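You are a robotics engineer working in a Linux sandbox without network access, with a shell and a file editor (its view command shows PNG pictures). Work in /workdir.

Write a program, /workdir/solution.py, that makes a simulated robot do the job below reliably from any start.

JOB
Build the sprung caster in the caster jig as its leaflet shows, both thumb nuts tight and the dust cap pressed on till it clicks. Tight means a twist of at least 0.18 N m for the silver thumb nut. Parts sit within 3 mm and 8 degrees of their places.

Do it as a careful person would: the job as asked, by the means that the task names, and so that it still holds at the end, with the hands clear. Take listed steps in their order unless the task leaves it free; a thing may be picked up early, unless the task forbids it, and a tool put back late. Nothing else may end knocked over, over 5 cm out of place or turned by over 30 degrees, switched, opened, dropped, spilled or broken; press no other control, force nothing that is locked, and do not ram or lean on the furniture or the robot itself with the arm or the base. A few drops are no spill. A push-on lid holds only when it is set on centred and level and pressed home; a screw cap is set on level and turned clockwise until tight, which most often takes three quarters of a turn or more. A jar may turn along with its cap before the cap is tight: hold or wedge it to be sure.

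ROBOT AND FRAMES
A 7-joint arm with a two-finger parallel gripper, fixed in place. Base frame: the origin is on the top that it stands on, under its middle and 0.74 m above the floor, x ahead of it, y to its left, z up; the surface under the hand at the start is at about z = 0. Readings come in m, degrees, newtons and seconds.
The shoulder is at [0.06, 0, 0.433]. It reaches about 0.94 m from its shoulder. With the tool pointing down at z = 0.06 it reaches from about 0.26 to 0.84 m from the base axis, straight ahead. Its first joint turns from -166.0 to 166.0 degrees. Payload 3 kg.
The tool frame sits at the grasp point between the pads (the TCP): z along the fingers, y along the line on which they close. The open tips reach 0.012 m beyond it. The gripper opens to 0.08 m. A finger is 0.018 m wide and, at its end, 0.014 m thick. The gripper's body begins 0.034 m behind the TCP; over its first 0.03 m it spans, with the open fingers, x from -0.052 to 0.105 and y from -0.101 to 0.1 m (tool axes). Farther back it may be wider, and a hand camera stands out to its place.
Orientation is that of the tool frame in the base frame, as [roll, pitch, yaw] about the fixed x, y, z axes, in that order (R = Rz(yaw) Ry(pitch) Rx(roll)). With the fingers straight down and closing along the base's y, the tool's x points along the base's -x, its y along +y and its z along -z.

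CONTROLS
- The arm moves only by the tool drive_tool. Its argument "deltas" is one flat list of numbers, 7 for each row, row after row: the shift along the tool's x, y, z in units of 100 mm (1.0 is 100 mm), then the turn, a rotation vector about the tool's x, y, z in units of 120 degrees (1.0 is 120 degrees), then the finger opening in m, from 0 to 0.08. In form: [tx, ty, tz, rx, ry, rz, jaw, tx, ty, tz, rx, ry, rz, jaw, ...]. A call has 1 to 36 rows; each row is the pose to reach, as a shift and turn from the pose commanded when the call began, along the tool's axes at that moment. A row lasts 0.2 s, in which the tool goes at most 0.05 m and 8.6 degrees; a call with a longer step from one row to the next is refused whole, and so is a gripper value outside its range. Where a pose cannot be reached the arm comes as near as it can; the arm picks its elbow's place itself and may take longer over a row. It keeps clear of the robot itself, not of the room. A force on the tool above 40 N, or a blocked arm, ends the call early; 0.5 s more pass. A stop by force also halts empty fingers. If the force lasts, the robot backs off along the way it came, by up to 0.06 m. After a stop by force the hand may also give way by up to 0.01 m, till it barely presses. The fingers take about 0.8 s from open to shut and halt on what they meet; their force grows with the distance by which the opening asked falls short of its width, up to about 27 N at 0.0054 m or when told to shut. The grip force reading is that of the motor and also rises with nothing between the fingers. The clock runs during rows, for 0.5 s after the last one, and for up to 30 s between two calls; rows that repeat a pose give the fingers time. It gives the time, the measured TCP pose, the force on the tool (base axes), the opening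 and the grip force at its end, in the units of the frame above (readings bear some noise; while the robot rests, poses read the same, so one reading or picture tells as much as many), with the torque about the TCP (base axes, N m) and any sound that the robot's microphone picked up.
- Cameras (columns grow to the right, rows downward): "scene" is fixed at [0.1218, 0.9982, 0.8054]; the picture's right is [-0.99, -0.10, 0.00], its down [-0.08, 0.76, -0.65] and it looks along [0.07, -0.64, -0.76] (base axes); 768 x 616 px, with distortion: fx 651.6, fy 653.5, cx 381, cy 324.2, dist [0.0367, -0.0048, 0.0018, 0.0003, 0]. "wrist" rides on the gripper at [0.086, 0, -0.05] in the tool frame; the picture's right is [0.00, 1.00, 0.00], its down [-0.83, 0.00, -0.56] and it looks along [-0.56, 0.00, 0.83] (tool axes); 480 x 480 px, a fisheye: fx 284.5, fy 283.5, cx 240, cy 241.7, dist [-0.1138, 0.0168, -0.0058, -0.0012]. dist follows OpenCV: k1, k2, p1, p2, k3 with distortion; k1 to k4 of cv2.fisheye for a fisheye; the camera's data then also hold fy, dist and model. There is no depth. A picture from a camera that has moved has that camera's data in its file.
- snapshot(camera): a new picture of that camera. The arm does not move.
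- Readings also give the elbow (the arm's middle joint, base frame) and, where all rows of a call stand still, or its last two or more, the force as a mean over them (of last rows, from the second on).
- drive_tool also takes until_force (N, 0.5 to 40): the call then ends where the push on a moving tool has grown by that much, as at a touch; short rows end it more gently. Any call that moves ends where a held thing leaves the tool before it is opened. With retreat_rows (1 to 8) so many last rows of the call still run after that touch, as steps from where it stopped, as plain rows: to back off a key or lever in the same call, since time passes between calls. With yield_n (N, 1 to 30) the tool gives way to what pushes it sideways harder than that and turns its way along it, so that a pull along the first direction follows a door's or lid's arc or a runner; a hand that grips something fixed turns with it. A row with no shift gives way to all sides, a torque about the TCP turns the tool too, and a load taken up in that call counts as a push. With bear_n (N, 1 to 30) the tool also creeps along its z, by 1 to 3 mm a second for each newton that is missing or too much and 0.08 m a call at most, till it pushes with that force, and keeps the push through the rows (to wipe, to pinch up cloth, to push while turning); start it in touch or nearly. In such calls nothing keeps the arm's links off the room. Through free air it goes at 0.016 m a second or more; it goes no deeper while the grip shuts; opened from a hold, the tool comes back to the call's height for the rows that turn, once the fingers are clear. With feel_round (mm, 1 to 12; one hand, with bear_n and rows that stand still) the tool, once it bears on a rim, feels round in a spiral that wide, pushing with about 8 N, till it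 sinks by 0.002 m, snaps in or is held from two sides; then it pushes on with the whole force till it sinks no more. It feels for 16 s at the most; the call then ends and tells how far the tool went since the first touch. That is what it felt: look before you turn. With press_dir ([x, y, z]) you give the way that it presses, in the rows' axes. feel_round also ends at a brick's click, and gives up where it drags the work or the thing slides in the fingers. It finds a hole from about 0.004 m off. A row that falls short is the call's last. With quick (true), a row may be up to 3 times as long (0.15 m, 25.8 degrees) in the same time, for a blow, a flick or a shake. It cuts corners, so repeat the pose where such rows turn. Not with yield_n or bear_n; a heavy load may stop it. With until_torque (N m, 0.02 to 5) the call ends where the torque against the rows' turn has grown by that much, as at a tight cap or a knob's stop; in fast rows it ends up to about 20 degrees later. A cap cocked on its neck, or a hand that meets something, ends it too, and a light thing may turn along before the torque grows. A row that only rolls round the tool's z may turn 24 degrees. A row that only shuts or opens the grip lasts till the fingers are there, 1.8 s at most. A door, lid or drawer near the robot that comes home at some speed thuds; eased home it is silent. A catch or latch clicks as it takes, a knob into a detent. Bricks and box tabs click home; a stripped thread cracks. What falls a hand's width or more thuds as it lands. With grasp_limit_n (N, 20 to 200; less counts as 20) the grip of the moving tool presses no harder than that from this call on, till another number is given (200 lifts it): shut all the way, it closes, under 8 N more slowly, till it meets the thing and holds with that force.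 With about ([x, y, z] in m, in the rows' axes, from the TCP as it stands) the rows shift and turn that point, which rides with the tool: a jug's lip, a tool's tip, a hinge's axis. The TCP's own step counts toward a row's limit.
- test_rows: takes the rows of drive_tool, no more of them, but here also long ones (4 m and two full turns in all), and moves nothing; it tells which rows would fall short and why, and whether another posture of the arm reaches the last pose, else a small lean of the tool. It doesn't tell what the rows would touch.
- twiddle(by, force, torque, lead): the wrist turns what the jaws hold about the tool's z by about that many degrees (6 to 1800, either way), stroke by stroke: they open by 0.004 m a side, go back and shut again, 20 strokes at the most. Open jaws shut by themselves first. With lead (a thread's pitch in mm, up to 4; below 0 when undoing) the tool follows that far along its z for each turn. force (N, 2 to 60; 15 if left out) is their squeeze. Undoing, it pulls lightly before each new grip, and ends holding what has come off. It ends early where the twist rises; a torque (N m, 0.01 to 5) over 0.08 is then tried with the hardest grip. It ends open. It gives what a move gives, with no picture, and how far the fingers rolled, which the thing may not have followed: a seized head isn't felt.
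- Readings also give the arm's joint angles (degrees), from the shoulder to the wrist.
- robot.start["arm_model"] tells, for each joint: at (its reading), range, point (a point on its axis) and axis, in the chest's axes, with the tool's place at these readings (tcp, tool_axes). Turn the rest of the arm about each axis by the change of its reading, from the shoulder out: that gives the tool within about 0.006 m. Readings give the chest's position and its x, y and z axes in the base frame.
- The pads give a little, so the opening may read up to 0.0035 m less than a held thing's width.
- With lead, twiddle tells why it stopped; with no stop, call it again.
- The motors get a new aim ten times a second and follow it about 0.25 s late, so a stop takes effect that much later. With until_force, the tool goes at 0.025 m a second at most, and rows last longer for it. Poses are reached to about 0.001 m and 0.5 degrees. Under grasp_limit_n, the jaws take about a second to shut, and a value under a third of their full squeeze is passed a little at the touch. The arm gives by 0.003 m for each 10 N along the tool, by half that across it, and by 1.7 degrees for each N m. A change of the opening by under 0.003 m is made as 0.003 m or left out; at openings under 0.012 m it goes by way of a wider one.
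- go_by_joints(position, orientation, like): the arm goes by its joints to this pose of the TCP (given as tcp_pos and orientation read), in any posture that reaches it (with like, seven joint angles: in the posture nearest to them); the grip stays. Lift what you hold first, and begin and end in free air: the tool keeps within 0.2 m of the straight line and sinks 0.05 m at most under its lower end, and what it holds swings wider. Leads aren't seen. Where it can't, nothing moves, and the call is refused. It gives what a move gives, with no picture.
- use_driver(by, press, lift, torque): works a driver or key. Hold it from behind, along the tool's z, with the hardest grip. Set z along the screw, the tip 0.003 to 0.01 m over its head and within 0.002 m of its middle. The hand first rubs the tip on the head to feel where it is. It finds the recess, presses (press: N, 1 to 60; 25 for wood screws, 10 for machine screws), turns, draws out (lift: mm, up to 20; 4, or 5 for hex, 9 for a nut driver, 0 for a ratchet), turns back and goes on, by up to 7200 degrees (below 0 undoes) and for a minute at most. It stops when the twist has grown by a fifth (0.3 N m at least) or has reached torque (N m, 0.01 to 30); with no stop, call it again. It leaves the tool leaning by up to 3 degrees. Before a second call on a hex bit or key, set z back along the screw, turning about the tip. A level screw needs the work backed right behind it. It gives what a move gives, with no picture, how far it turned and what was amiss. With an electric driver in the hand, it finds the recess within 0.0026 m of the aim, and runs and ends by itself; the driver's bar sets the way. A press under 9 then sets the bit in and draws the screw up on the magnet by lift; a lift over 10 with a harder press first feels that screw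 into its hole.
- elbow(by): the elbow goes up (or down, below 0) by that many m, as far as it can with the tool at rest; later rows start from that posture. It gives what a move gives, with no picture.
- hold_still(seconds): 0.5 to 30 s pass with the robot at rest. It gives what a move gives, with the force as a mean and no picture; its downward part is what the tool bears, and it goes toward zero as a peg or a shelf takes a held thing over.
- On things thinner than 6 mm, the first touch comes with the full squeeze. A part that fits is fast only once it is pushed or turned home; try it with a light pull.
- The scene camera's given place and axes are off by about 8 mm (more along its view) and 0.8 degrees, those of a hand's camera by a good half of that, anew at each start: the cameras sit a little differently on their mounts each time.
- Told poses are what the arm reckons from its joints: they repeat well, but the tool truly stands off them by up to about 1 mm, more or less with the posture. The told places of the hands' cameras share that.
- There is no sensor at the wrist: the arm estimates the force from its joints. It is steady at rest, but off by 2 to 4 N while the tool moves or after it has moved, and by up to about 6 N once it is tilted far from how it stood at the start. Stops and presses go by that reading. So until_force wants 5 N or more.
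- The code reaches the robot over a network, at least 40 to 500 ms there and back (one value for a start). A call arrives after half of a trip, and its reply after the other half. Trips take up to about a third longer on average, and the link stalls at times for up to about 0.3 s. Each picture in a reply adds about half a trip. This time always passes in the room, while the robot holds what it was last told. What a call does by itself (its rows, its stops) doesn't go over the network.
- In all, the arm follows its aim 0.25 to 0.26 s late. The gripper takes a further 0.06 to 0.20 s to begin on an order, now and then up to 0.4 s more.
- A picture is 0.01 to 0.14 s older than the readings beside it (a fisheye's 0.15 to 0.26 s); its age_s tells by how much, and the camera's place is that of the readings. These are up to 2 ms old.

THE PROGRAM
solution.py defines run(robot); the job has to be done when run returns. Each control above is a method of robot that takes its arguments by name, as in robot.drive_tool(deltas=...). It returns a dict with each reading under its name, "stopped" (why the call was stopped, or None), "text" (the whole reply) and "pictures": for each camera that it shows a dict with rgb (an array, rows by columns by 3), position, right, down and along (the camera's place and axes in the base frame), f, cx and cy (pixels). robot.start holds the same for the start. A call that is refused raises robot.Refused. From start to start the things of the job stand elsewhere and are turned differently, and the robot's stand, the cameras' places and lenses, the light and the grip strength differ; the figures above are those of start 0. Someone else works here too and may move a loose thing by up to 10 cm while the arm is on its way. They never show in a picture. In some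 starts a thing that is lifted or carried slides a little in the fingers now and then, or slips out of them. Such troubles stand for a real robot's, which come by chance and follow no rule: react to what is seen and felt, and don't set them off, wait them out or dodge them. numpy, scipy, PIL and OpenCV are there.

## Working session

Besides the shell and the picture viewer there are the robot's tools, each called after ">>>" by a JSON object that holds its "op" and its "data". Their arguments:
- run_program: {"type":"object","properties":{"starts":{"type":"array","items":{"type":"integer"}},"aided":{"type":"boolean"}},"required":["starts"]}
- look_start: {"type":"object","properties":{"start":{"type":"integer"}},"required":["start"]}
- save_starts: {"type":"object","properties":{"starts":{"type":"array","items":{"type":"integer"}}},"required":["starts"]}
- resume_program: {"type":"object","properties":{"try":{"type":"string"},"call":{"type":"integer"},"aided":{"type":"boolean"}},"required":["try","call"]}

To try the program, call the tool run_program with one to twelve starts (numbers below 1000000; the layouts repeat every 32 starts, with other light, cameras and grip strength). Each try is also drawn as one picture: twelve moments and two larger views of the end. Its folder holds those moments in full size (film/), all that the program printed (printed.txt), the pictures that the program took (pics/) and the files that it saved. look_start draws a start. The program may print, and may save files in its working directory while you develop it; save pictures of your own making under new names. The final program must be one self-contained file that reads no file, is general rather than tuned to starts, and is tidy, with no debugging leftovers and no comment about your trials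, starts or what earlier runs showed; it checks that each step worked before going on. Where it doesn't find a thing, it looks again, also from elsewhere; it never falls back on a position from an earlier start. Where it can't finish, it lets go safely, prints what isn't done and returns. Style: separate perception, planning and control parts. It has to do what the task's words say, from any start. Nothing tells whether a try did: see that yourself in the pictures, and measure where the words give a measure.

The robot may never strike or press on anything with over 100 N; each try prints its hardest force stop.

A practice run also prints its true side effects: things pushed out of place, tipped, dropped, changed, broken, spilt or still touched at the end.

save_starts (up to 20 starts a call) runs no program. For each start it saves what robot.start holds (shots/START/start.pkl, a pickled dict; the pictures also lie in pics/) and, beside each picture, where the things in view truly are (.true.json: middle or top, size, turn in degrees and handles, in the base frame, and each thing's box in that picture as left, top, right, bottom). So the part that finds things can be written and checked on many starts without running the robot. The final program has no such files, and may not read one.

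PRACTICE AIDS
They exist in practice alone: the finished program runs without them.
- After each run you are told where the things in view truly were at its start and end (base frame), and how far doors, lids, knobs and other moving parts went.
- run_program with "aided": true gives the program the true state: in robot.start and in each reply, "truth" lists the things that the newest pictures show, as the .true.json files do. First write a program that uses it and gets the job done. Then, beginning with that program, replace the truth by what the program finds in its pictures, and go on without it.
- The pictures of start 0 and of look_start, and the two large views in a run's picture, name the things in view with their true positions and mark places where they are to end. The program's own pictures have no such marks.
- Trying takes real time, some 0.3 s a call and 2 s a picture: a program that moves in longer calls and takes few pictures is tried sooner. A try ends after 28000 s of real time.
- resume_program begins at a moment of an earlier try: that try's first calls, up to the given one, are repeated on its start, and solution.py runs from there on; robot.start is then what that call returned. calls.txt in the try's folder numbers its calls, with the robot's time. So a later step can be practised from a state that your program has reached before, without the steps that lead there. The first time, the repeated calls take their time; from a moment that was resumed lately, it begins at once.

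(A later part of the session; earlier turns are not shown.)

```bash
cd /workdir; cat src/40_bench.py src/42_finding.py
```

```text
# =============================================================================
# What is known about the bench
# =============================================================================

class Thing:
    """A thing on the bench. It is "steady" when it is known to rest squarely, on the floor or in its holder."""

    def __init__(self, kind, where, steady=True, holder=None):
        self.kind, self.pose, self.steady, self.holder = kind, where, steady, holder
        self.shape = SHAPES[kind]
        self.seat = None
        self.failed_grips = []

    @property
    def middle(self):
        return apply(self.pose, self.shape.middle)


class Bench:
    """The jig, the furniture round it and the things found so far."""

    def __init__(self, jig):
        self.jig = jig
        self.things = []
        self.colour = None
        self.empty_holders = set()
        self.last_seen = {}
        self.hauled_from = {}
        self.doubted = []

    def loose(self, kind):
        return [t for t in self.things if t.kind == kind and t.seat is None]

    def fitted(self):
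        return [t for t in self.things if t.seat is not None]

    def open_seats(self):
        return [seat for seat in SEATS if all(t.seat is not seat for t in self.things)]

    def missing(self, kind):
        """How many parts of this kind are still needed but not known to lie anywhere."""
        return sum(seat.kind == kind for seat in self.open_seats()) - len(self.loose(kind))

    def lose(self, thing, point):
        """Strike a part off the record, to be looked for round that point."""
        self.things.remove(thing)
        self.empty_holders.add(thing.holder)
        self.last_seen[thing.kind] = point

    def is_doubted(self, thing):
        return any(distance(thing.middle, point) < 0.015 for point in self.doubted)

    def doubt(self, thing):
        """Have another part looked for, in case this troublesome one is something else."""
        if thing.holder is None and not self.is_doubted(thing):
            self.doubted.append(thing.middle)
            self.lose(thing, thing.middle)

    def move_board(self, board, motion):
        for thing in self.riders(board) + [board]:
            thing.pose = motion @ thing.pose

    def pose_of(self, name):
        """The pose of the jig or of the part in the named seat; while that seat is empty, the pose that it will have."""
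        if name == "jig":
            return self.jig
        seat = next(seat for seat in SEATS if seat.name == name)
        return next((t.pose for t in self.things if t.seat is seat), self.home(seat)[0])

    def home(self, seat):
        """The pose of a part in this seat, and the direction from which it comes in."""
        host = self.pose_of(seat.host)
        return host @ seat.place, host[:3, :3] @ seat.way

    def boards(self):
        return [t for t in self.things if t.kind in KIT]

    def riders(self, board):
        """The parts that lie on this board."""
        size = board.shape.points.max(0)[:2]
        parts = [t for t in self.things if t.seat is None and t.kind not in (*KIT, "leaflet")]
        return [t for t in parts if (np.abs(apply(inverse(board.pose), t.middle)[:2]) < size).all()]

    def board_under(self, thing):
        return next((board for board in self.boards() if thing in self.riders(board)), None)

    def parts_near(self, point, reach):
        """The parts within reach of the point that lie about outside the boards' holders, the nearest first."""
        parts = [t for t in self.things if t.seat is None and t.holder is None and t.kind not in (*KIT, "leaflet")]
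        return sorted((t for t in parts if distance(t.middle, point) < reach), key=lambda t: distance(t.middle, point))

    def foreseen(self, seat):
        """The bench as it will be when it is this seat's turn."""
        future = Bench(self.jig)
        used_up = {s.kind for s in SEATS} - {s.kind for s in SEATS[SEATS.index(seat):]}
        future.things = [t for t in self.things if t.seat is not None or t.kind not in used_up]
        for earlier in SEATS[len(self.fitted()):SEATS.index(seat)]:
            part = Thing(earlier.kind, future.home(earlier)[0])
            part.seat = earlier
            future.things.append(part)
        return future

    def leaflet_poses(self):
        """Where the leaflet stands or, while it hasn't been seen, the foremost places where it might."""
        guesses = [self.jig @ shift(x, 0.3) @ turn("z", a) for x in (-0.03, 0.12) for a in (-12, 12)]
        return [t.pose for t in self.loose("leaflet")] or guesses

    def floor(self, places):
        """The height of the bench, a board or the jig under these places."""
        places = np.asarray(places, float)
        height = np.zeros(places.shape[:-1])
        for shape, where in [(b.shape, b.pose) for b in self.boards()] + [(SHAPES["jig"], self.jig)]:
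            size = shape.bodies[0][1].max(0)
            local = (places[..., :2] - where[:2, 3]) @ where[:2, :2]
            height = np.where((np.abs(local) <= size[:2]).all(-1), size[2], height)
        return height

    def within(self, area, points):
        x, y, _ = np.moveaxis(apply(inverse(self.jig), points), -1, 0)
        return (area[0] < x) & (x < area[1]) & (area[2] < y) & (y < area[3])

    def spots(self, area, spacing=0.025):
        """Points on the floor all over an area of the jig's frame (x0, x1, y0, y1), but for those under furniture."""
        x0, x1, y0, y1 = area
        grid = np.stack(np.meshgrid(np.arange(x0, x1, spacing), np.arange(max(y0, BENCH_FRONT), y1, spacing), [0]), -1)
        points = apply(self.jig, grid.reshape(-1, 3))
        points[:, 2] = self.floor(points) + 0.005
        for shape, where in self.blockers():
            local = apply(inverse(where), points)
            points = points[~shape.hides(local, 100 * UP, -0.005)]
        return points

    def area_round(self, point, half_size):
        x, y, _ = apply(inverse(self.jig), point)
        return x - half_size, x + half_size, y - half_size, y + half_size

    def focus(self, view, point):
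        """The view, for use on what lies at this point: from now on the things round that count as blockers."""
        near = [(t.shape, t.pose) for t in self.things if t.kind != "leaflet"] + [(SHAPES["jig"], self.jig)]
        near = [(shape, where) for shape, where in near if distance(apply(where, shape.middle), point) < shape.radius + 0.1]
        view.blockers += [(shape, where) for shape, where in near if not shape.contains(apply(inverse(where), point))]
        return view

    def scenery(self):
        """The shape and pose of all that is known, and whether parts may lie on top of it."""
        things = [(t.shape, t.pose, t.kind in KIT) for t in self.things]
        return things + [(SHAPES["jig"], self.jig, True), (FIXTURE_SHAPE, self.jig, False), (STAND_SHAPE, np.eye(4), False)]

    def solids(self, without=()):
        """The shape and pose of all that may be touched, and by how much it may be larger than it is thought to be."""
        solids = [(t.shape, t.pose, 0.0) for t in self.things if t.kind != "leaflet" and t not in without]
        solids += [(SHAPES["leaflet"], where, 0.01) for where in self.leaflet_poses()]
        return solids + [(SHAPES["jig"], self.jig, 0.0), (FIXTURE_SHAPE, self.jig, 0.002), (WALL_SHAPE, self.jig, 0.004),
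                         (STAND_SHAPE, np.eye(4), 0.004)]

    def blockers(self):
        """Large things that may stand in the way of a look."""
        leaflets = [(t.shape, t.pose) for t in self.loose("leaflet")]
        return [(FIXTURE_SHAPE, self.jig), (STAND_SHAPE, np.eye(4))] + leaflets


FIXTURE_SHAPE, WALL_SHAPE, STAND_SHAPE = block_shape(FIXTURES), block_shape(WALLS), block_shape(STAND)


class Relief:
    """A map of how high things stand on the bench, each widened by "side" and raised by "up"; what hangs above the ceiling is left out."""

    CORNER, CELLS = np.array([-750, -800, 0]) * MM, np.array([1400, 1350])

    def __init__(self, jig, solids, side=0.0, up=0.0, ceiling=np.inf):
        self.from_base = pose(-self.CORNER) @ inverse(jig)
        self.height = np.full(self.CELLS, up, np.float32)
        for shape, where, doubt in solids:
            for window, lowest, top in self._stamps(shape, (self.from_base @ where).tobytes(), side + doubt, up + doubt):
                if lowest < ceiling:
                    np.maximum(self.height[window], top, out=self.height[window])

    @staticmethod
    @lru_cache(200)
    def _stamps(shape, packed_pose, side, up):
        """For each of the shape's bodies: the cells under it, how low it reaches and its height over those cells."""
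        stamps = []
        for planes, corners in Shape().add(shape, np.frombuffer(packed_pose).reshape(4, 4)).bodies:
            limits = np.array([corners[:, :2].min(0) - side, corners[:, :2].max(0) + side + MM]) / MM
            window = tuple(slice(*ends) for ends in np.clip(limits.astype(int), 0, Relief.CELLS).T)
            x, y = ((ticks + 0.5) * MM for ticks in np.ogrid[window])
            top, bottom = np.full((x.size, y.size), np.inf), -np.inf
            for a, b, c, offset in planes:
                level = offset + np.hypot(side * np.hypot(a, b), up * c) - a * x - b * y
                if c > -1e-4:
                    top = np.minimum(top, level / max(c, 1e-4))
                else:
                    bottom = np.maximum(bottom, level / c)
            stamps.append((window, corners[:, 2].min(), np.where(top >= bottom, top, 0).astype(np.float32)))
        return stamps

    def _height_at(self, x, y):
        column, row = (np.clip((v / MM).astype(np.int32), 0, count - 1) for v, count in zip((x, y), self.CELLS))
        return self.height.take(column * self.CELLS[1] + row)

    def under(self, points):
        """The height under each point."""
        x, y, _ = np.moveaxis(apply(self.from_base, points), -1, 0)
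        return self._height_at(x, y)

    def headroom(self, poses, points):
        """For each pose of a body that is given by points, how far it could sink before it touched something."""
        maps = (self.from_base @ np.reshape(poses, (-1, 4, 4)))[:, :3].astype(np.float32)
        points = np.vstack([points.T, np.ones(len(points))]).astype(np.float32)
        room = np.empty(len(maps))
        for first in range(0, len(maps), 50):
            x, y, z = np.moveaxis(maps[first:first + 50] @ points, 1, 0)
            room[first:first + 50] = (z - self._height_at(x, y)).min(1)
        return room


# =============================================================================
# Perception: finding the boards, the leaflet and the parts
# =============================================================================

# A hue is (log red / green, log blue / green), reckoned from that of the bare bench.
HUES = {"bench": (0, 0), "grey": (0.14, -0.11), "wood": (0.29, -0.37), "red": (0.65, -0.15),
        "yellow": (0.33, -0.75), "green": (-0.35, -0.4)}
COLOUR_OF = {"studded leg": "red", "plain leg": "red", "wheel": "yellow", "spacer": "yellow", "bumper": "green"}
WORK_AREA = (-0.46, 0.46, -0.25, 0.28)


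def bench_colour(bench, views):
    points = bench.spots(WORK_AREA)
    return np.median(np.vstack([sample(view.rgb, view.project(points[view.sees(points)])) for view in views]), 0)


def tones(bench, view):
    """For each pixel whether it is paler than the bench, and the index of the nearest of the hues."""
    if view.tones is None:
        log = np.log((cv2.GaussianBlur(view.rgb.astype(np.float32), (0, 0), 1.0) + 6) / (bench.colour + 6))
        hues = log[..., ::2] - log[..., 1:2]
        view.tones = log.mean(2) > 0.12, np.argmin([((hues - hue) ** 2).sum(2) for hue in HUES.values()], 0).astype(np.uint8)
    return view.tones


def coloured(bench, view, colour):
    return tones(bench, view)[1] == list(HUES).index(colour)


def find_rectangle(bench, views, masks, height, size, area, sides=(1, 1, 1, 1)):
    """The pose of a rectangle that the masks fill, and that they do not overstep at its chosen sides."""
    chart = Chart(bench.jig[:3, 3], 0.65, 0.005)
    image, allowed = chart.merge(views, [mask - 0.5 for mask in masks], height), bench.within(area, chart.points(0))
    window, half, found = Chart((0, 0), np.hypot(*size) / 2 + 0.02, chart.cell), np.array(size) / 2, []
    for facing in heading(bench.jig[:3, 0]) + np.arange(-90, 90, 3):
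        x, y, _ = np.moveaxis(apply(turn("z", -facing), window.points(0)), -1, 0)
        beyond = np.array([-x - half[0], x - half[0], -y - half[1], y - half[1]])
        inside, rim = beyond.max(0) < 0, (beyond.max(0) < 0.02) & (np.array(sides)[beyond.argmax(0)] > 0)
        template = inside / inside.sum() - (rim & ~inside) / (rim & ~inside).sum()
        _, score, _, spot = cv2.minMaxLoc(cv2.filter2D(image, -1, template), allowed.astype(np.uint8))
        found.append((score, shift(*chart.place(spot)) @ turn("z", facing)))
    return max(found, key=lambda f: f[0])[1]


def find_leaflet(bench, views):
    """The leaflet's pose, from its lower edge."""
    pale = [tones(bench, view)[0] & coloured(bench, view, "grey") for view in views]
    strip = find_rectangle(bench, views, pale, 0.002, (0.42, 0.03), (-0.15, 0.25, 0.15, 0.36), (1, 1, 1, 0))
    return fit(SHAPES["leaflet"], views, strip @ shift(y=0.0965 - 0.015), (15, 10, 0, 0, 0, 3), (12, 8, 6, 4, 3))


def find_board(bench, views, kind):
    """A kitting board's pose and the support for it."""
    loaded = Shape().add(SHAPES[kind], np.eye(4))
    for k, (part, place) in enumerate(KIT[kind]):
        if (kind, k) not in bench.empty_holders:
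            loaded.add(SHAPES[part], place)
    wood = [coloured(bench, view, "wood") for view in views]
    for other in bench.boards():
        if other.kind != kind:
            wood = [mask > view.silhouette(other.shape, other.pose) for mask, view in zip(wood, views)]
    rough = find_rectangle(bench, views, wood, 0.01, np.ptp(SHAPES[kind].points, axis=0)[:2], (-0.42, 0.42, -0.25, 0.25))
    rough, _ = fit(SHAPES[kind], views, rough, (8, 8, 0, 0, 0, 3), (8, 6, 4))
    return max((fit(loaded, views, rough @ turn("z", a), (3, 3, 0, 0, 0, 1), (3, 2)) for a in (0, 180)), key=lambda f: f[1])


@lru_cache(None)
def resting_ups(kind):
    """The directions, in its own axes, that can point up while a part that is not round lies on a flat floor."""
    normals, heights = hull_faces(kind)
    ups = []
    for up in (settled(kind, -normal) for normal in normals[np.argsort(heights)]):
        if all(angle_between(up, other) > 30 for other in ups):
            ups.append(up)
    return ups


@lru_cache(None)
def attitudes(kind):
    """Turns that cover the ways in which the part may lie, also propped on the edge of something."""
    if kind in ROUND:
        rings = [(0, 1), (25, 6), (48, 10), (70, 12), (90, 16), (110, 12), (132, 10), (155, 6), (180, 1)]
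        rings = rings[:5] if kind in END_FOR_END else rings
        return [turn("z", 360 * k / count) @ turn("y", tilt) for tilt, count in rings for k in range(count)]
    return [turn("z", facing) @ turn_onto(up, UP) for up in resting_ups(kind) for facing in range(0, 360, 10)]


def set_on_floor(bench, shape, attitude, place):
    """The pose with this attitude and its middle over the place, with its lowest point on the floor there."""
    lowest = ((shape.points - shape.middle) @ attitude[2, :3]).min()
    return pose((*place[:2], bench.floor(place[:2]) - lowest), attitude[:3, :3]) @ pose(-shape.middle)


def signs_of(bench, view, kind):
    """Where the picture has this kind's colour or, if it has none to speak of, edges; known things are left out."""
    known = np.zeros_like(view.usable)
    for shape, where, is_floor in bench.scenery():
        known |= view.silhouette(shape, where, first_body=is_floor)
        if is_floor:
            index, pixel, _, _ = edges_in_view(shape, view, inverse(view.pose) @ where)
            ends = view.project(apply(where, shape.points[index, None] + shape.spans[index, None] * [[-0.5], [0.5]]))
            cv2.polylines(known, ends.round().astype(np.int32), False, 1)
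    signs = coloured(bench, view, COLOUR_OF[kind]) if kind in COLOUR_OF else np.clip(view.edge_maps().max(0) - 0.15, 0, 1)
    return signs * (cv2.dilate(known | (view.usable == 0), np.ones((7, 7))) == 0)


def likely_places(bench, views, kind, area):
    """Points at which a part of this kind may lie, the likeliest first."""
    x0, x1, y0, y1 = area
    chart = Chart(apply(bench.jig, [(x0 + x1) / 2, (y0 + y1) / 2, 0]), np.hypot(x1 - x0, y1 - y0) / 2, 0.004)
    heights = bench.floor(chart.places) + 0.01
    size = min(SHAPES[kind].radius, 0.03) / chart.cell
    merged = chart.merge(views, [signs_of(bench, view, kind) for view in views], heights)
    merged = cv2.GaussianBlur(merged * bench.within(area, chart.points(0)), (0, 0), size / 2)
    peaks = (merged == ndimage.maximum_filter(merged, int(2 * size) + 1)) & (merged > 0.08)
    return chart.points(heights)[peaks][np.argsort(-merged[peaks])]


def best_shift(shape, view, where, reach):
    """Slide the shape's outline over the picture. Returns the score and the pose, at the same height, of the best match."""
    _, pixel, normal, weight = edges_in_view(shape, view, inverse(view.pose) @ where)
    if len(pixel) < 8:
        return 0.0, where
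    maps, thin = view.edge_maps(), slice(None, None, len(pixel) // 120 + 1)
    direction = np.round(np.arctan2(normal[thin, 1], normal[thin, 0]) / (np.pi / 8)).astype(int) % 8
    steps = np.arange(-reach, reach + 1, 1 + reach // 9)
    column, row = (np.clip(np.round(pixel[thin, k, None]).astype(int) + steps, 0, maps.shape[2 - k] - 1) for k in (0, 1))
    score = np.tensordot(weight[thin], maps[direction[:, None, None], row[:, :, None], column[:, None, :]], 1) / weight[thin].sum()
    down, across = np.unravel_index(score.argmax(), score.shape)
    middle = apply(where, shape.middle)
    matched = view.at_height(view.project(middle) + (steps[across], steps[down]), middle[2])
    return float(score.max()), moved(where, matched - middle)


def colour_share(bench, views, kind, where):
    """How much of the part's silhouette has the part's colour."""
    masks = [view.silhouette(SHAPES[kind], where) & view.usable for view in views]
    colours = [COLOUR_OF[kind]] if kind in COLOUR_OF else ["grey", "bench"]
    hits = [(coloured(bench, view, colour) & mask).sum() for view, mask in zip(views, masks) for colour in colours]
    return sum(hits) / (sum(mask.sum() for mask in masks) + 1)


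def lying_flat(bench, kind, where):
    """The nearest pose in which the part rests squarely on the floor, or None if it is far from any."""
    shape, up = SHAPES[kind], where[2, :3]
    rest = settled(kind, up)
    if kind in ROUND:
        rest = apply(turn(np.cross(UP, up) + 1e-9, angle_between(rest, UP)), UP)
    flat = set_on_floor(bench, shape, where @ turn_onto(rest, up), apply(where, shape.middle))
    close = angle_between(up, rest) < 15 and distance(apply(flat, shape.middle), apply(where, shape.middle)) < 0.005
    return flat if close else None


class Sighting:
    """A pose in which the pictures show a part, how well they bear it out, and whether it rests squarely."""

    def __init__(self, bench, views, kind, guess):
        shape = SHAPES[kind]
        self.pose, self.support = fit(shape, views, guess, (6, 6, 4, 10, 10, 10), (6, 5, 4, 3, 2, 2), slack=0.2)
        flat = lying_flat(bench, kind, self.pose)
        self.flat = False
        if flat is not None:
            flat, support = fit(shape, views, flat, (4, 4, 0, 0, 0, 8), (4, 3, 2, 2), slack=0.2)
            may_be_propped = np.ptp(bench.floor(apply(flat, shape.points))) > 0
            if support > self.support * (0.95 if may_be_propped else 0.72):
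                self.pose, self.support, self.flat = flat, support, True
        self.middle = apply(self.pose, shape.middle)
        outline = apply(self.pose, shape.points)
        sunk = bench.floor(outline).min() - outline[:, 2].min()
        self.merit = (self.support + 0.08 * self.flat) * min(1.0, colour_share(bench, views, kind, self.pose) / 0.4)
        self.merit *= np.interp(sunk, (0.002, 0.012), (1, 0.3))


def shows_well(view, point):
    return view.sees(point[None])[0] and angle_between(view.eye - point, UP) < 50


def match_attitudes(bench, view, kind, place):
    """The poses about that place whose outlines suit one picture best."""
    shape = SHAPES[kind]
    reach = int(np.clip(0.7 * shape.radius * view.focal[0] / distance(view.eye, place), 5, 30))
    matches = [best_shift(shape, view, set_on_floor(bench, shape, attitude, place), reach) for attitude in attitudes(kind)]
    matches = sorted(matches, key=lambda match: -match[0])[:3]
    if kind not in ROUND:
        tilts = [turn((np.cos(a), np.sin(a), 0), 7 * k) for k in (1, 2, 3) for a in np.arange(6 * k) * np.pi / 3 / k]
        middle = apply(matches[0][1], shape.middle)
        tilted = [best_shift(shape, view, turned_about(middle, tilt, matches[0][1]), reach // 2) for tilt in tilts]
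        matches = matches[:2] + sorted(tilted, key=lambda match: -match[0])[:2]
    return [where for score, where in matches if score > 0.15]


def examine(bench, views, kind, place):
    """The best sighting of a part of this kind about that place, or None."""
    views = sorted((view for view in views if shows_well(view, place)), key=lambda view: distance(view.eye, place))[:3]
    guesses = [where for view in views[:2] for where in match_attitudes(bench, view, kind, place)]
    return max((Sighting(bench, views, kind, where) for where in guesses), key=lambda s: s.merit, default=None)


def sightings(bench, views, kind, area):
    """Sightings of parts of this kind that are not on record, the most convincing first."""
    places = likely_places(bench, views, kind, area)[:bench.missing(kind) + 4]
    found = [s for s in (examine(bench, views, kind, place) for place in places) if s is not None and s.merit > 0.35]
    taken = Relief(bench.jig, bench.solids(bench.boards()), 0.004)
    found = [s for s in found if taken.under(s.middle) < s.middle[2] - 0.002]
    found.sort(key=lambda s: -s.merit)
    return [s for k, s in enumerate(found) if all(distance(s.middle, other.middle) > SHAPES[kind].radius for other in found[:k])]


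def take_stock(bench, views):
    """Renew the record of all that is not yet fitted, from pictures of the whole bench."""
    bench.colour = bench_colour(bench, views)
    bench.things = bench.fitted()
    leaflet, support = find_leaflet(bench, views)
    if support > 0.25:
        bench.things.append(Thing("leaflet", leaflet))
        for view in views:
            view.blockers.append((SHAPES["leaflet"], leaflet))
    for kind, holders in KIT.items():
        board, support = find_board(bench, views, kind)
        if support > 0.35:
            parts = [Thing(part, board @ place, holder=(kind, k)) for k, (part, place) in enumerate(holders)]
            bench.things += [Thing(kind, board)] + [part for part in parts if part.holder not in bench.empty_holders]
    for kind in sorted({seat.kind for seat in SEATS}, key=lambda kind: -SHAPES[kind].radius):
        if bench.missing(kind) > 0:
            found = [s for s in sightings(bench, views, kind, WORK_AREA) if s.merit > 0.5]
            bench.things += [Thing(kind, s.pose, steady=False) for s in found[:bench.missing(kind)]]
```

```bash
cd /workdir; cat src/65_grips.py src/67_hauls.py
```

```text
# =============================================================================
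# Planning: how to take hold of a part and where to let go of it
# =============================================================================

# For round parts: the width, the height on the axis where the pads meet it, and how far that spot
# may lie beyond the TCP, the best first (mm).
ROUND_GRIPS = {
    "spacer": (14.2, 0, (8, 10)), "bearing": (21.2, 0, (8, 10, 11.5)), "tube": (12.5, 0, (7, 9, 10.5)),
    "wheel": (57.4, 0, (5, 7)), "bumper": (21.2, 8, (2, 6, 9)), "nut": (25.2, 3, (5, 7, 9)),
    "barrel": (31.4, 0, (3, 6)), "cap": (31.2, 3.5, (3, 6)),
}
# For the others: the width, the spot between the pads, the headings of the lines they may close on, the depths, a cost.
OTHER_GRIPS = {
    "studded leg": [(72.2, (31.0, 9.0, 42), [16.2], (0, 8), 0), (34.5, (64.9, 5.0, 38), [102.5], (0, 5), 1)]
                   + [(7.7, (*stud, 45), range(0, 180, 15), (0,), 4) for stud in (AXLE, PIVOT)],
    "plain leg": [(48.5, (33.0, 3.2, 3), [95.5], (6, 8, 10.6), 0)],
    "crown": [(30.0, (22, 0, 28), [90], (5, 0), 0)],
}
HOVER = 0.05


class Grip:
    """A way to hold a part: the tool's pose in the part's frame. Grips of one style differ only by a turn about a round part's axis."""

    def __init__(self, tool, width, cost, style, wide=None):
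        self.tool, self.width, self.cost, self.style = tool, width * MM, cost, style
        self.wide = wide or min(self.width + 0.012, 0.08)
        self.loose = wide or min(self.width + 0.006, 0.08)


def pinches(width, spot, closing, depths, cost, name):
    """The grips that close on a spot along that heading, with the hand pitched in any way."""
    return [Grip(hand_pose(np.array(spot) * MM, closing - 90, pitch) @ shift(z=-depth * MM), width, cost + 0.3 * order,
                 (name, pitch, depth)) for pitch in range(-170, 181, 10) for order, depth in enumerate(depths)]


@lru_cache(None)
def grips(kind):
    """Every grip on this kind of part."""
    if kind not in ROUND:
        return [grip for width, spot, closings, depths, cost in OTHER_GRIPS[kind] for closing in closings for flip in (0, 180)
                for grip in pinches(width, spot, closing + flip, depths, cost, (spot, closing + flip))]
    width, height, depths = ROUND_GRIPS[kind]
    length = np.ptp(SHAPES[kind].points[:, 2]) / MM
    across = [grip for closing in range(0, 360, 15) for grip in pinches(width, (0, 0, height), closing, depths, 0, "across")]
    by_corners = [Grip(grip.tool @ shift(x=side * 0.006), width, 1, ("corner", side, grip.style[1])) for side in (-1, 1)
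                  for closing in range(0, 360, 15) for grip in pinches(width, (0, 0, height), closing, (11,), 0, None)]
    endways = [Grip(turn("x", side) @ grip.tool, length, grip.cost, ("endways", side, grip.style[2]))
               for side in (-90, 90) for grip in pinches(length, (0, 0, 0), 90, depths, 1, None)]
    return across + endways + (by_corners if kind == "nut" else [])


def way_in(tools):
    """The upward direction along which the open fingers pass on both sides of a part."""
    return unit(UP - tools[..., :3, 1] * tools[..., 2:3, 1])


def awkwardness(kinematics, tools):
    """A cost for leaning and twisting the hand; infinite where it would lean too far."""
    lean, roll = angle_between(tools[:, :3, 2], -UP), np.abs(90 - angle_between(tools[:, :3, 1], UP))
    twist = kinematics.twist(tools)
    cost = lean / 15 + roll / 10 + np.abs(twist - 25) / 200 + np.maximum(np.abs(twist - 45) - 115, 0) / 15
    return np.where((lean < 65) & (roll < 32), cost, np.inf)


def rate_approach(kinematics, obstacles, tools, openings, costs, ways=None, length=HOVER):
    """Add to the costs of these poses, which the hand comes to from that far along their ways; infinite where it can't."""
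    costs = costs + awkwardness(kinematics, tools)
    openings = np.broadcast_to(openings, len(tools))
    ways = length * (way_in(tools) if ways is None else np.broadcast_to(ways, (len(tools), 3)))
    trials = [(TIGHT, share, np.inf) for share in (0, 0.2, 0.45, 0.7, 1)] + [(FAIR, 0, 2.0), (ROOMY, 0, 0.6)]
    for margin, share, penalty in trials:
        left = np.isfinite(costs)
        room = obstacles.headroom(moved(tools[left], ways[left] * share), openings[left], margin)
        costs[left] += np.where(room < -1e-4, penalty, 0)
    for share in (0, 1):
        left = np.isfinite(costs)
        costs[left] += obstacles.strain(kinematics, moved(tools[left], ways[left] * share)) / 2
    return costs


class RoughGrips:
    """Grips by the very edges of the pads, with the hand askew, which still do to fetch a round part out of a corner."""

    def __init__(self, kinematics, obstacles, thing):
        self.kinematics, self.obstacles, self.thing = kinematics, obstacles, thing
        self.width = ROUND_GRIPS[thing.kind][0]
        corners = thing.shape.corners()
        widest = corners[np.hypot(corners[:, 0], corners[:, 1]) > (self.width / 2 - 1) * MM, 2]
        self.band = np.arange(widest.min(), widest.max(), 0.5 * MM)

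    def _tools(self, trials):
        """A trial is the hand's facing, pitch and roll, and the x and z of the part's middle in the tool's frame."""
        tools = np.tile(pose(self.thing.middle), (len(trials), 1, 1))
        tools[:, :3, :3] = Rotation.from_euler("ZYX", trials[:, :3], degrees=True).as_matrix() @ hand_pose((0, 0, 0), 0)[:3, :3]
        return moved(tools, -tools[:, :3, 0] * trials[:, 3:4] - tools[:, :3, 2] * trials[:, 4:5])

    def _purchase(self, tools):
        """How long a line each pad has on the part's side, the shorter of the two, and how far askew they meet it."""
        axis, closing = self.thing.pose[:3, 2], tools[:, :3, 1]
        side = unit(closing - np.outer(closing @ axis, axis)) * self.width * MM / 2
        lines = apply(self.thing.pose, np.outer(self.band, UP)) + np.stack([side, -side], 1)[:, :, None]
        x, _, z = np.einsum("nsbj,njk->knsb", lines - tools[:, None, None, :3, 3], tools[:, :3, :3])
        on_pad = (np.abs(x) < 0.007) & (-0.005 < z) & (z < 0.0115)
        return on_pad.sum(2).min(1) * 0.5 * MM, np.abs(90 - angle_between(closing, axis))

    def _opening(self, skew):
        return np.minimum(self.width * MM + 0.008 + 0.003 * np.round(skew / 15), 0.08)

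    def _rate(self, trials):
        """The trials' costs, and by how much the hand would have to be higher."""
        tools = self._tools(trials)
        purchase, skew = self._purchase(tools)
        costs = awkwardness(self.kinematics, tools) / 2 + skew / 10 + 0.015 / np.clip(purchase, 1e-9, 0.008)
        costs[(purchase < 0.003) | (skew > 30)] = np.inf
        lack = np.zeros(len(tools))
        for margin, height in ((CLOSE, 0), (CLOSE, 0.02), (CLOSE, HOVER), (TIGHT, 0), (FAIR, 0)):
            left = np.isfinite(costs) & (lack < 0.02)
            poses = moved(tools[left], way_in(tools[left]) * height)
            shortfall = np.maximum(-self.obstacles.headroom(poses, self._opening(skew[left]), margin), 0)
            if margin == CLOSE:
                lack[left] = np.maximum(lack[left], shortfall)
            else:
                costs[left] += shortfall > 0
        for height in (0, HOVER):
            left = np.isfinite(costs) & (lack < 0.02)
            costs[left] += self.obstacles.strain(self.kinematics, moved(tools[left], way_in(tools[left]) * height)) / 2
        return np.where(lack < 0.02, costs + 2 * lack / MM, np.inf), lack

    def search(self):
        """The best grips that a few rounds of random trials turn up."""
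        random = np.random.default_rng(len(self.thing.failed_grips))
        low, high = np.array([[0, -60, -30, -0.012, 0], [360, 60, 30, 0.012, 0.01 + self.thing.shape.radius]])
        trials = random.uniform(low, high, (40000, 5))
        for spread in (0.04, 0.03, 0.02, 0.01, 0.01):
            best = trials[cheapest(self._rate(trials)[0])[:60]]
            if len(best) == 0:
                return []
            trials = np.vstack([best, np.repeat(best, 30, 0) + random.normal(0, spread, (30 * len(best), 5)) * (high - low)])
        costs, lack = self._rate(trials)
        tools = self._tools(trials[cheapest(np.where(lack > 0, np.inf, costs))[::20]])
        return [Grip(inverse(self.thing.pose) @ tool, self.width, 0, "rough", opening)
                for tool, opening in zip(tools, self._opening(self._purchase(tools)[1]))]


class Plan:
    """A grip, the part's pose as that grip reckons it, and goals for the part, the best first.

    A goal is a pose and how far before it the hand must stop. The pose is in the frame of the
    part's seat or, if the plan only parks the part on the bench, in the base frame.
    """

    def __init__(self, where, grip, goals, parks=False):
        self.where, self.grip, self.goals, self.parks = where, grip, goals, parks


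class GripPlanner:
    """Plans the moving of one part to its seat, by way of a free place on the bench if need be."""

    def __init__(self, kinematics, bench, thing, seat):
        self.kinematics, self.bench, self.thing, self.seat = kinematics, bench, thing, seat
        self.others = Obstacles(bench, (thing,))

    @cached_property
    def picks(self):
        """The cost, the part's pose and the grip for every way to take the part, the best first."""
        options = [(where, grip) for where in alike_poses(self.thing.kind, self.thing.pose) for grip in grips(self.thing.kind)]
        tools = np.array([where @ grip.tool for where, grip in options])
        costs = np.array([grip.cost for _, grip in options])
        for failed in self.thing.failed_grips:
            costs += 3 * (np.abs(tools - failed)[:, :3, 1:3].max((1, 2)) < 0.4)
        costs = rate_approach(self.kinematics, Obstacles(self.bench), tools, [grip.wide for _, grip in options], costs)
        return [(costs[k], *options[k]) for k in cheapest(costs)]

    @property
    def difficulty(self):
        return self.picks[0][0] if self.picks else np.inf

    def _seatings(self, styles):
        """For each of these styles of grip, the cost, the grip and the shortfall of every way to seat the part, the best first."""
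        home, way = self.bench.home(self.seat)
        options = [grip for grip in grips(self.thing.kind) if grip.style in styles and (home @ grip.tool)[2, 2] < -0.6
                   and (self.thing.kind != "nut" or grip.style[:2] == ("across", 0))]
        if not options:
            return {}
        tools, loose = home @ np.array([grip.tool for grip in options]), [grip.loose for grip in options]
        rooms = [self.others.headroom(tools, opening, TIGHT) for opening in (loose, [grip.width + 0.002 for grip in options])]
        short = -np.min(rooms, 0, initial=0)
        costs = np.where(short <= self.seat.drop + 1e-4, short / 0.02, np.inf)
        short[short < 0.001] = 0
        tools = moved(tools, np.outer(short, UP))
        costs = rate_approach(self.kinematics, self.others, tools, loose, costs, way, self.seat.lead + 0.012)
        seatings = {}
        for k in cheapest(costs):
            seatings.setdefault(options[k].style, []).append((costs[k], options[k], short[k]))
        return seatings

    def direct(self):
        """Plans that bring the part straight to its seat, the best first."""
        seatings = self._seatings({grip.style for _, _, grip in self.picks})
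        picks = [pick for pick in self.picks if pick[2].style in seatings]
        for _, where, grip in sorted(picks, key=lambda pick: pick[0] + seatings[pick[2].style][0][0]):
            yield Plan(where, grip, [(alike.tool @ inverse(grip.tool), short) for _, alike, short in seatings[grip.style]])

    @cached_property
    def _free_places(self):
        """Places on the bare bench, well within reach, the roomiest first."""
        spacing = 0.005
        grid = np.stack(np.meshgrid(np.arange(-0.44, 0.56, spacing), np.arange(BENCH_FRONT, 0.3, spacing), [0]), -1)[:, :, 0]
        places = apply(self.bench.jig, grid) * [1, 1, 0]
        heights = np.pad(self.others.relief(BARE).under(places)[1:-1, 1:-1], 1, constant_values=0.01)
        heights[distance(places, self.bench.jig[:3, 3]) < 0.07] = 0.1
        for origin in self.bench.hauled_from.values():
            heights[distance(places, origin[:3, 3]) < 0.15] = 0.02
        gap, gap_to_tall = (ndimage.distance_transform_edt(heights <= limit) * spacing for limit in (0, 0.035))
        merit = np.minimum(gap, 0.07) + np.minimum(gap_to_tall, 0.13) - 0.1 * distance(places, self.bench.jig[:3, 3])
        radius = distance(places[..., :2], self.kinematics.shoulder[:2])
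        merit[(radius < 0.33) | (radius > 0.64) | (gap < self.thing.shape.radius + 0.015)] = -np.inf
        chosen = []
        while len(chosen) < 10 and np.isfinite(merit.max()):
            chosen.append(places.reshape(-1, 3)[merit.argmax()])
            merit[distance(places, chosen[-1]) < 0.04] = -np.inf
        return chosen

    def _parkings(self, grip, held):
        """Goals that stand the part on the bench tilted as it is in the pose "held", the best first."""
        held = turn("z", -heading(-(held @ grip.tool)[:3, 0])) @ held
        outline = apply(held, self.thing.shape.points)
        held = moved(held, [*-outline.mean(0)[:2], -outline[:, 2].min()])
        short = max(TIGHT[1] - apply(held @ grip.tool, hand_points(round(grip.wide, 3)))[:, 2].min(), 0)
        if short > 0.003 or not self._free_places:
            return []
        facings = np.arange(-90, 181, 30)
        targets = np.array([pose(place) @ turn("z", self.kinematics.bearing(place) + facing) @ held
                            for place in self._free_places for facing in facings])
        costs = np.repeat(np.arange(len(self._free_places)) * 0.3, len(facings))
        costs = rate_approach(self.kinematics, self.others, moved(targets @ grip.tool, short * UP), grip.wide, costs, UP)
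        return [(targets[k], short) for k in cheapest(costs)]

    def _tilts(self, grip):
        """Poses of the held part for setting it down, each with a cost for how it would topple and come to lie."""
        wanted, options = self.bench.home(self.seat)[0][2, :3], []
        for pitch in range(-50, 71, 10):
            held = hand_pose((0, 0, 0), 0, pitch) @ inverse(grip.tool)
            rest = settled(self.thing.kind, held[2, :3])
            amiss, fall = (tilt_between(self.thing.kind, rest, other) for other in (wanted, held[2, :3]))
            options.append((amiss / 10 + fall / 8 + abs(pitch) / 60, held))
        return sorted(options, key=lambda option: option[0])

    def by_parking(self):
        """Plans that set the part down again, within easy reach and as near to the right way up as can be."""
        best_of_style = {grip.style: (cost, where, grip) for cost, where, grip in reversed(self.picks)}
        options = [(cost + more, where, grip, held) for cost, where, grip in best_of_style.values()
                   for more, held in self._tilts(grip)]
        for _, where, grip, held in sorted(options, key=lambda option: option[0]):
            goals = self._parkings(grip, held)
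            if goals:
                yield Plan(where, grip, goals, parks=True)

    def by_rough_grip(self):
        """Plans that take the part as best they can and set it down in the open, tilted as it now is."""
        where = self.thing.pose
        for grip in RoughGrips(self.kinematics, self.others, self.thing).search() if self.thing.kind in ROUND else []:
            goals = self._parkings(grip, where)
            if goals:
                yield Plan(where, grip, goals, parks=True)

    def tamping_tools(self):
        """Upright poses of the tool with the fingertips on the seated ring, the best first."""
        top = apply(self.bench.home(self.seat)[0], UP * self.seat.top)
        tools = np.array([hand_pose(top + UP * FINGER_TIP, facing) for facing in range(0, 360, 15)])
        return tools[cheapest(rate_approach(self.kinematics, self.others, moved(tools, 0.003 * UP), 0.02, 0.0))]

    def resting_places(self, grip):
        """Goals for setting down the part that is held so."""
        return next(filter(None, (self._parkings(grip, held) for _, held in self._tilts(grip))), [])


# =============================================================================
# Planning: pulling a kitting board to where a part on it can be reached, and back
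# =============================================================================

class Haul:
    """The grip on a board's peg or rail, and the board's motions (in the base frame) that follow from the hand's shifts."""

    def __init__(self, grip, shifts, motions):
        self.grip, self.shifts, self.motions = grip, shifts, motions


class HaulPlanner:
    """A rail holds the board's heading. About a peg it swivels, and swings after the hand like a trailer."""

    STEP, MOST_STEPS, MOST_TURN, FRICTION_RADIUS = 0.015, 14, 50, 0.119

    def __init__(self, kinematics, bench, board):
        self.kinematics, self.bench, self.board = kinematics, bench, board
        self.cargo = [board] + bench.riders(board)
        self.others = Obstacles(bench, self.cargo)
        self.origin = bench.hauled_from.get(board.kind, board.pose)
        points = [apply(t.pose, t.shape.points) for t in self.cargo[1:]]
        edge = np.column_stack([divided(board.shape.bodies[0][1][:96:24, :2], [60]), np.zeros(240)])
        self.outline = np.vstack([apply(board.pose, edge)] + [p[::5] for p in points])
        self.ground = Relief(bench.jig, self.others.solids, 0.004, 0, self.outline[:, 2].max() + 0.003)

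    def _handles(self):
        """For each peg and rail that the hand can take: its place, the best grips and their costs, and how it steers the board."""
        pegs = [((*peg, 12), 12, range(0, 360, 15), True) for peg in PEGS[self.board.kind]]
        rails = [((x, y, 12), 8, (0, 180), False) for x in RAILS[self.board.kind] for y in (-95, -55)]
        for spot, width, closings, swivels in pegs + rails:
            options = [Grip(moved(hand_pose(np.array(spot) * MM, closing - 90, pitch) @ shift(z=-FINGER_TIP),
                                  UP * 0.0093 * abs(np.sin(np.radians(pitch)))), width, 0, "handle")
                       for closing in closings for pitch in (0, -15, 15, -25, 25)]
            tools = self.board.pose @ np.array([grip.tool for grip in options])
            costs = rate_approach(self.kinematics, Obstacles(self.bench), tools, options[0].wide, 0.0)
            best = cheapest(costs)[:12]
            lever = np.hypot(*spot[:2]) * MM
            if len(best):
                steering = 1 / (lever + self.FRICTION_RADIUS ** 2 / lever) if swivels else 0.0
                yield apply(self.board.pose, np.array(spot) * MM), [options[k] for k in best], costs[best], steering

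    @staticmethod
    def _motions(handle, states):
        """A state is the handle's shift in x and y and the board's turn about it (radians)."""
        motions = np.tile(np.eye(4), (len(states), 1, 1))
        motions[:, :3, :3] = Rotation.from_rotvec(np.outer(states[:, 2], UP)).as_matrix()
        return moved(motions, handle + states * [1, 1, 0] - motions[:, :3, :3] @ handle)

    def _hits(self, motions):
        points = self.outline @ motions[:, :3, :3].transpose(0, 2, 1) + motions[:, None, :3, 3]
        return (self.ground.under(points) > 0).sum(1)

    def strayed(self, motions):
        """How far the board would be from where it first lay, and by how many degrees it would be turned."""
        poses = inverse(self.origin) @ motions @ self.board.pose
        return np.linalg.norm(poses[..., :3, 3], axis=-1), np.abs(heading(poses[..., :3, 0]))

    @property
    def is_astray(self):
        gap, angle = self.strayed(np.eye(4))
        return gap > 0.03 or angle > 15

    def _ways(self, handle, tools, opening, steering):
        """Ever longer clear ways as rows of states, and for each of them which of the tool poses can follow it."""
        ways, usable, seen = np.zeros((1, 1, 3)), np.ones((1, len(tools)), bool), set()
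        hits, steps = self._hits(np.eye(4)[None]), circle(self.STEP, count=16)
        for _ in range(self.MOST_STEPS):
            parent = np.repeat(np.arange(len(ways)), len(steps))
            step, states = np.tile(steps, (len(ways), 1)), ways[parent, -1]
            lever = unit(self._motions(handle, states)[:, :2, :2] @ (handle - self.board.pose[:3, 3])[:2])
            states = states + np.column_stack([step, steering * (lever[:, 0] * step[:, 1] - lever[:, 1] * step[:, 0])])
            motions = self._motions(handle, states)
            new_hits = self._hits(motions)
            cells = [tuple(cell) for cell in np.round(states / [0.008, 0.008, 0.05])]
            free = np.flatnonzero((new_hits <= hits[parent]) & (self.strayed(motions)[1] < self.MOST_TURN))
            fresh = np.array(list({cells[k]: k for k in free if cells[k] not in seen}.values()), int)
            seen.update(cells[k] for k in fresh)
            hands = moved(np.broadcast_to(tools, (len(fresh), *tools.shape)), states[fresh, None] * [1, 1, 0])
            usable = usable[parent[fresh]] & (self.others.headroom(hands, opening, FAIR) > 0).reshape(-1, len(tools))
            fresh, usable = fresh[usable.any(1)], usable[usable.any(1)]
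            if len(fresh) == 0:
                return
            ways, hits = np.concatenate([ways[parent[fresh]], states[fresh, None]], 1), new_hits[fresh]
            yield ways, usable

    def _hauls(self, rate):
        """Hauls, the best first; rate gives a cost for each of the board's motions."""
        options = []
        for handle, grips_, grip_costs, steering in self._handles():
            tools = self.board.pose @ np.array([grip.tool for grip in grips_])
            for ways, usable in self._ways(handle, tools, grips_[0].wide, steering):
                effort = 0.3 * ways.shape[1]
                if options and effort + grip_costs[0] / 2 > min(option[0] for option in options):
                    break
                costs = rate(self._motions(handle, ways[:, -1]))[:, None] + np.where(usable, grip_costs / 2 + effort, np.inf)
                rows, columns = np.unravel_index(cheapest(costs.ravel())[:60], costs.shape)
                strain = self.others.strain(self.kinematics, moved(tools[columns], ways[rows, -1] * [1, 1, 0]))
                options += [(costs[r, c] + more / 2, Haul(grips_[c], ways[r] * [1, 1, 0], self._motions(handle, ways[r])))
                            for r, c, more in zip(rows, columns, strain) if np.isfinite(more)]
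        return [haul for _, haul in sorted(options, key=lambda option: option[0])]

    def uncovering(self, thing):
        """Hauls after which the hand can take this part off the board."""
        options = [(where @ grip.tool, grip) for where in alike_poses(thing.kind, thing.pose) for grip in grips(thing.kind)]
        tools, wide = np.array([tool for tool, _ in options]), np.array([grip.wide for _, grip in options])
        free = np.flatnonzero(angle_between(tools[:, :3, 2], -UP) < 42)
        free = free[Obstacles(self.bench, only=self.cargo).headroom(tools[free], wide[free], TIGHT) > -1e-4]
        free = free[np.argsort([options[k][1].cost for k in free], kind="stable")]
        free = free[np.unique(np.round(tools[free, :3, :3].reshape(-1, 9) * 2.5), axis=0, return_index=True)[1]]

        def rate(motions):
            costs = rate_approach(self.kinematics, self.others, (motions[:, None] @ tools[free]).reshape(-1, 4, 4),
                                  np.tile(wide[free], len(motions)), 0.0)
            return costs.reshape(len(motions), -1).min(1, initial=np.inf)

        return self._hauls(rate)

    def returning(self):
        """Hauls that bring the board nearer to where it first lay."""
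        def rate(motions):
            costs, now = (gap / 0.01 + angle / 8 for gap, angle in (self.strayed(motions), self.strayed(np.eye(4))))
            return np.where(costs < now - 0.5, costs, np.inf)

        return self._hauls(rate)
```

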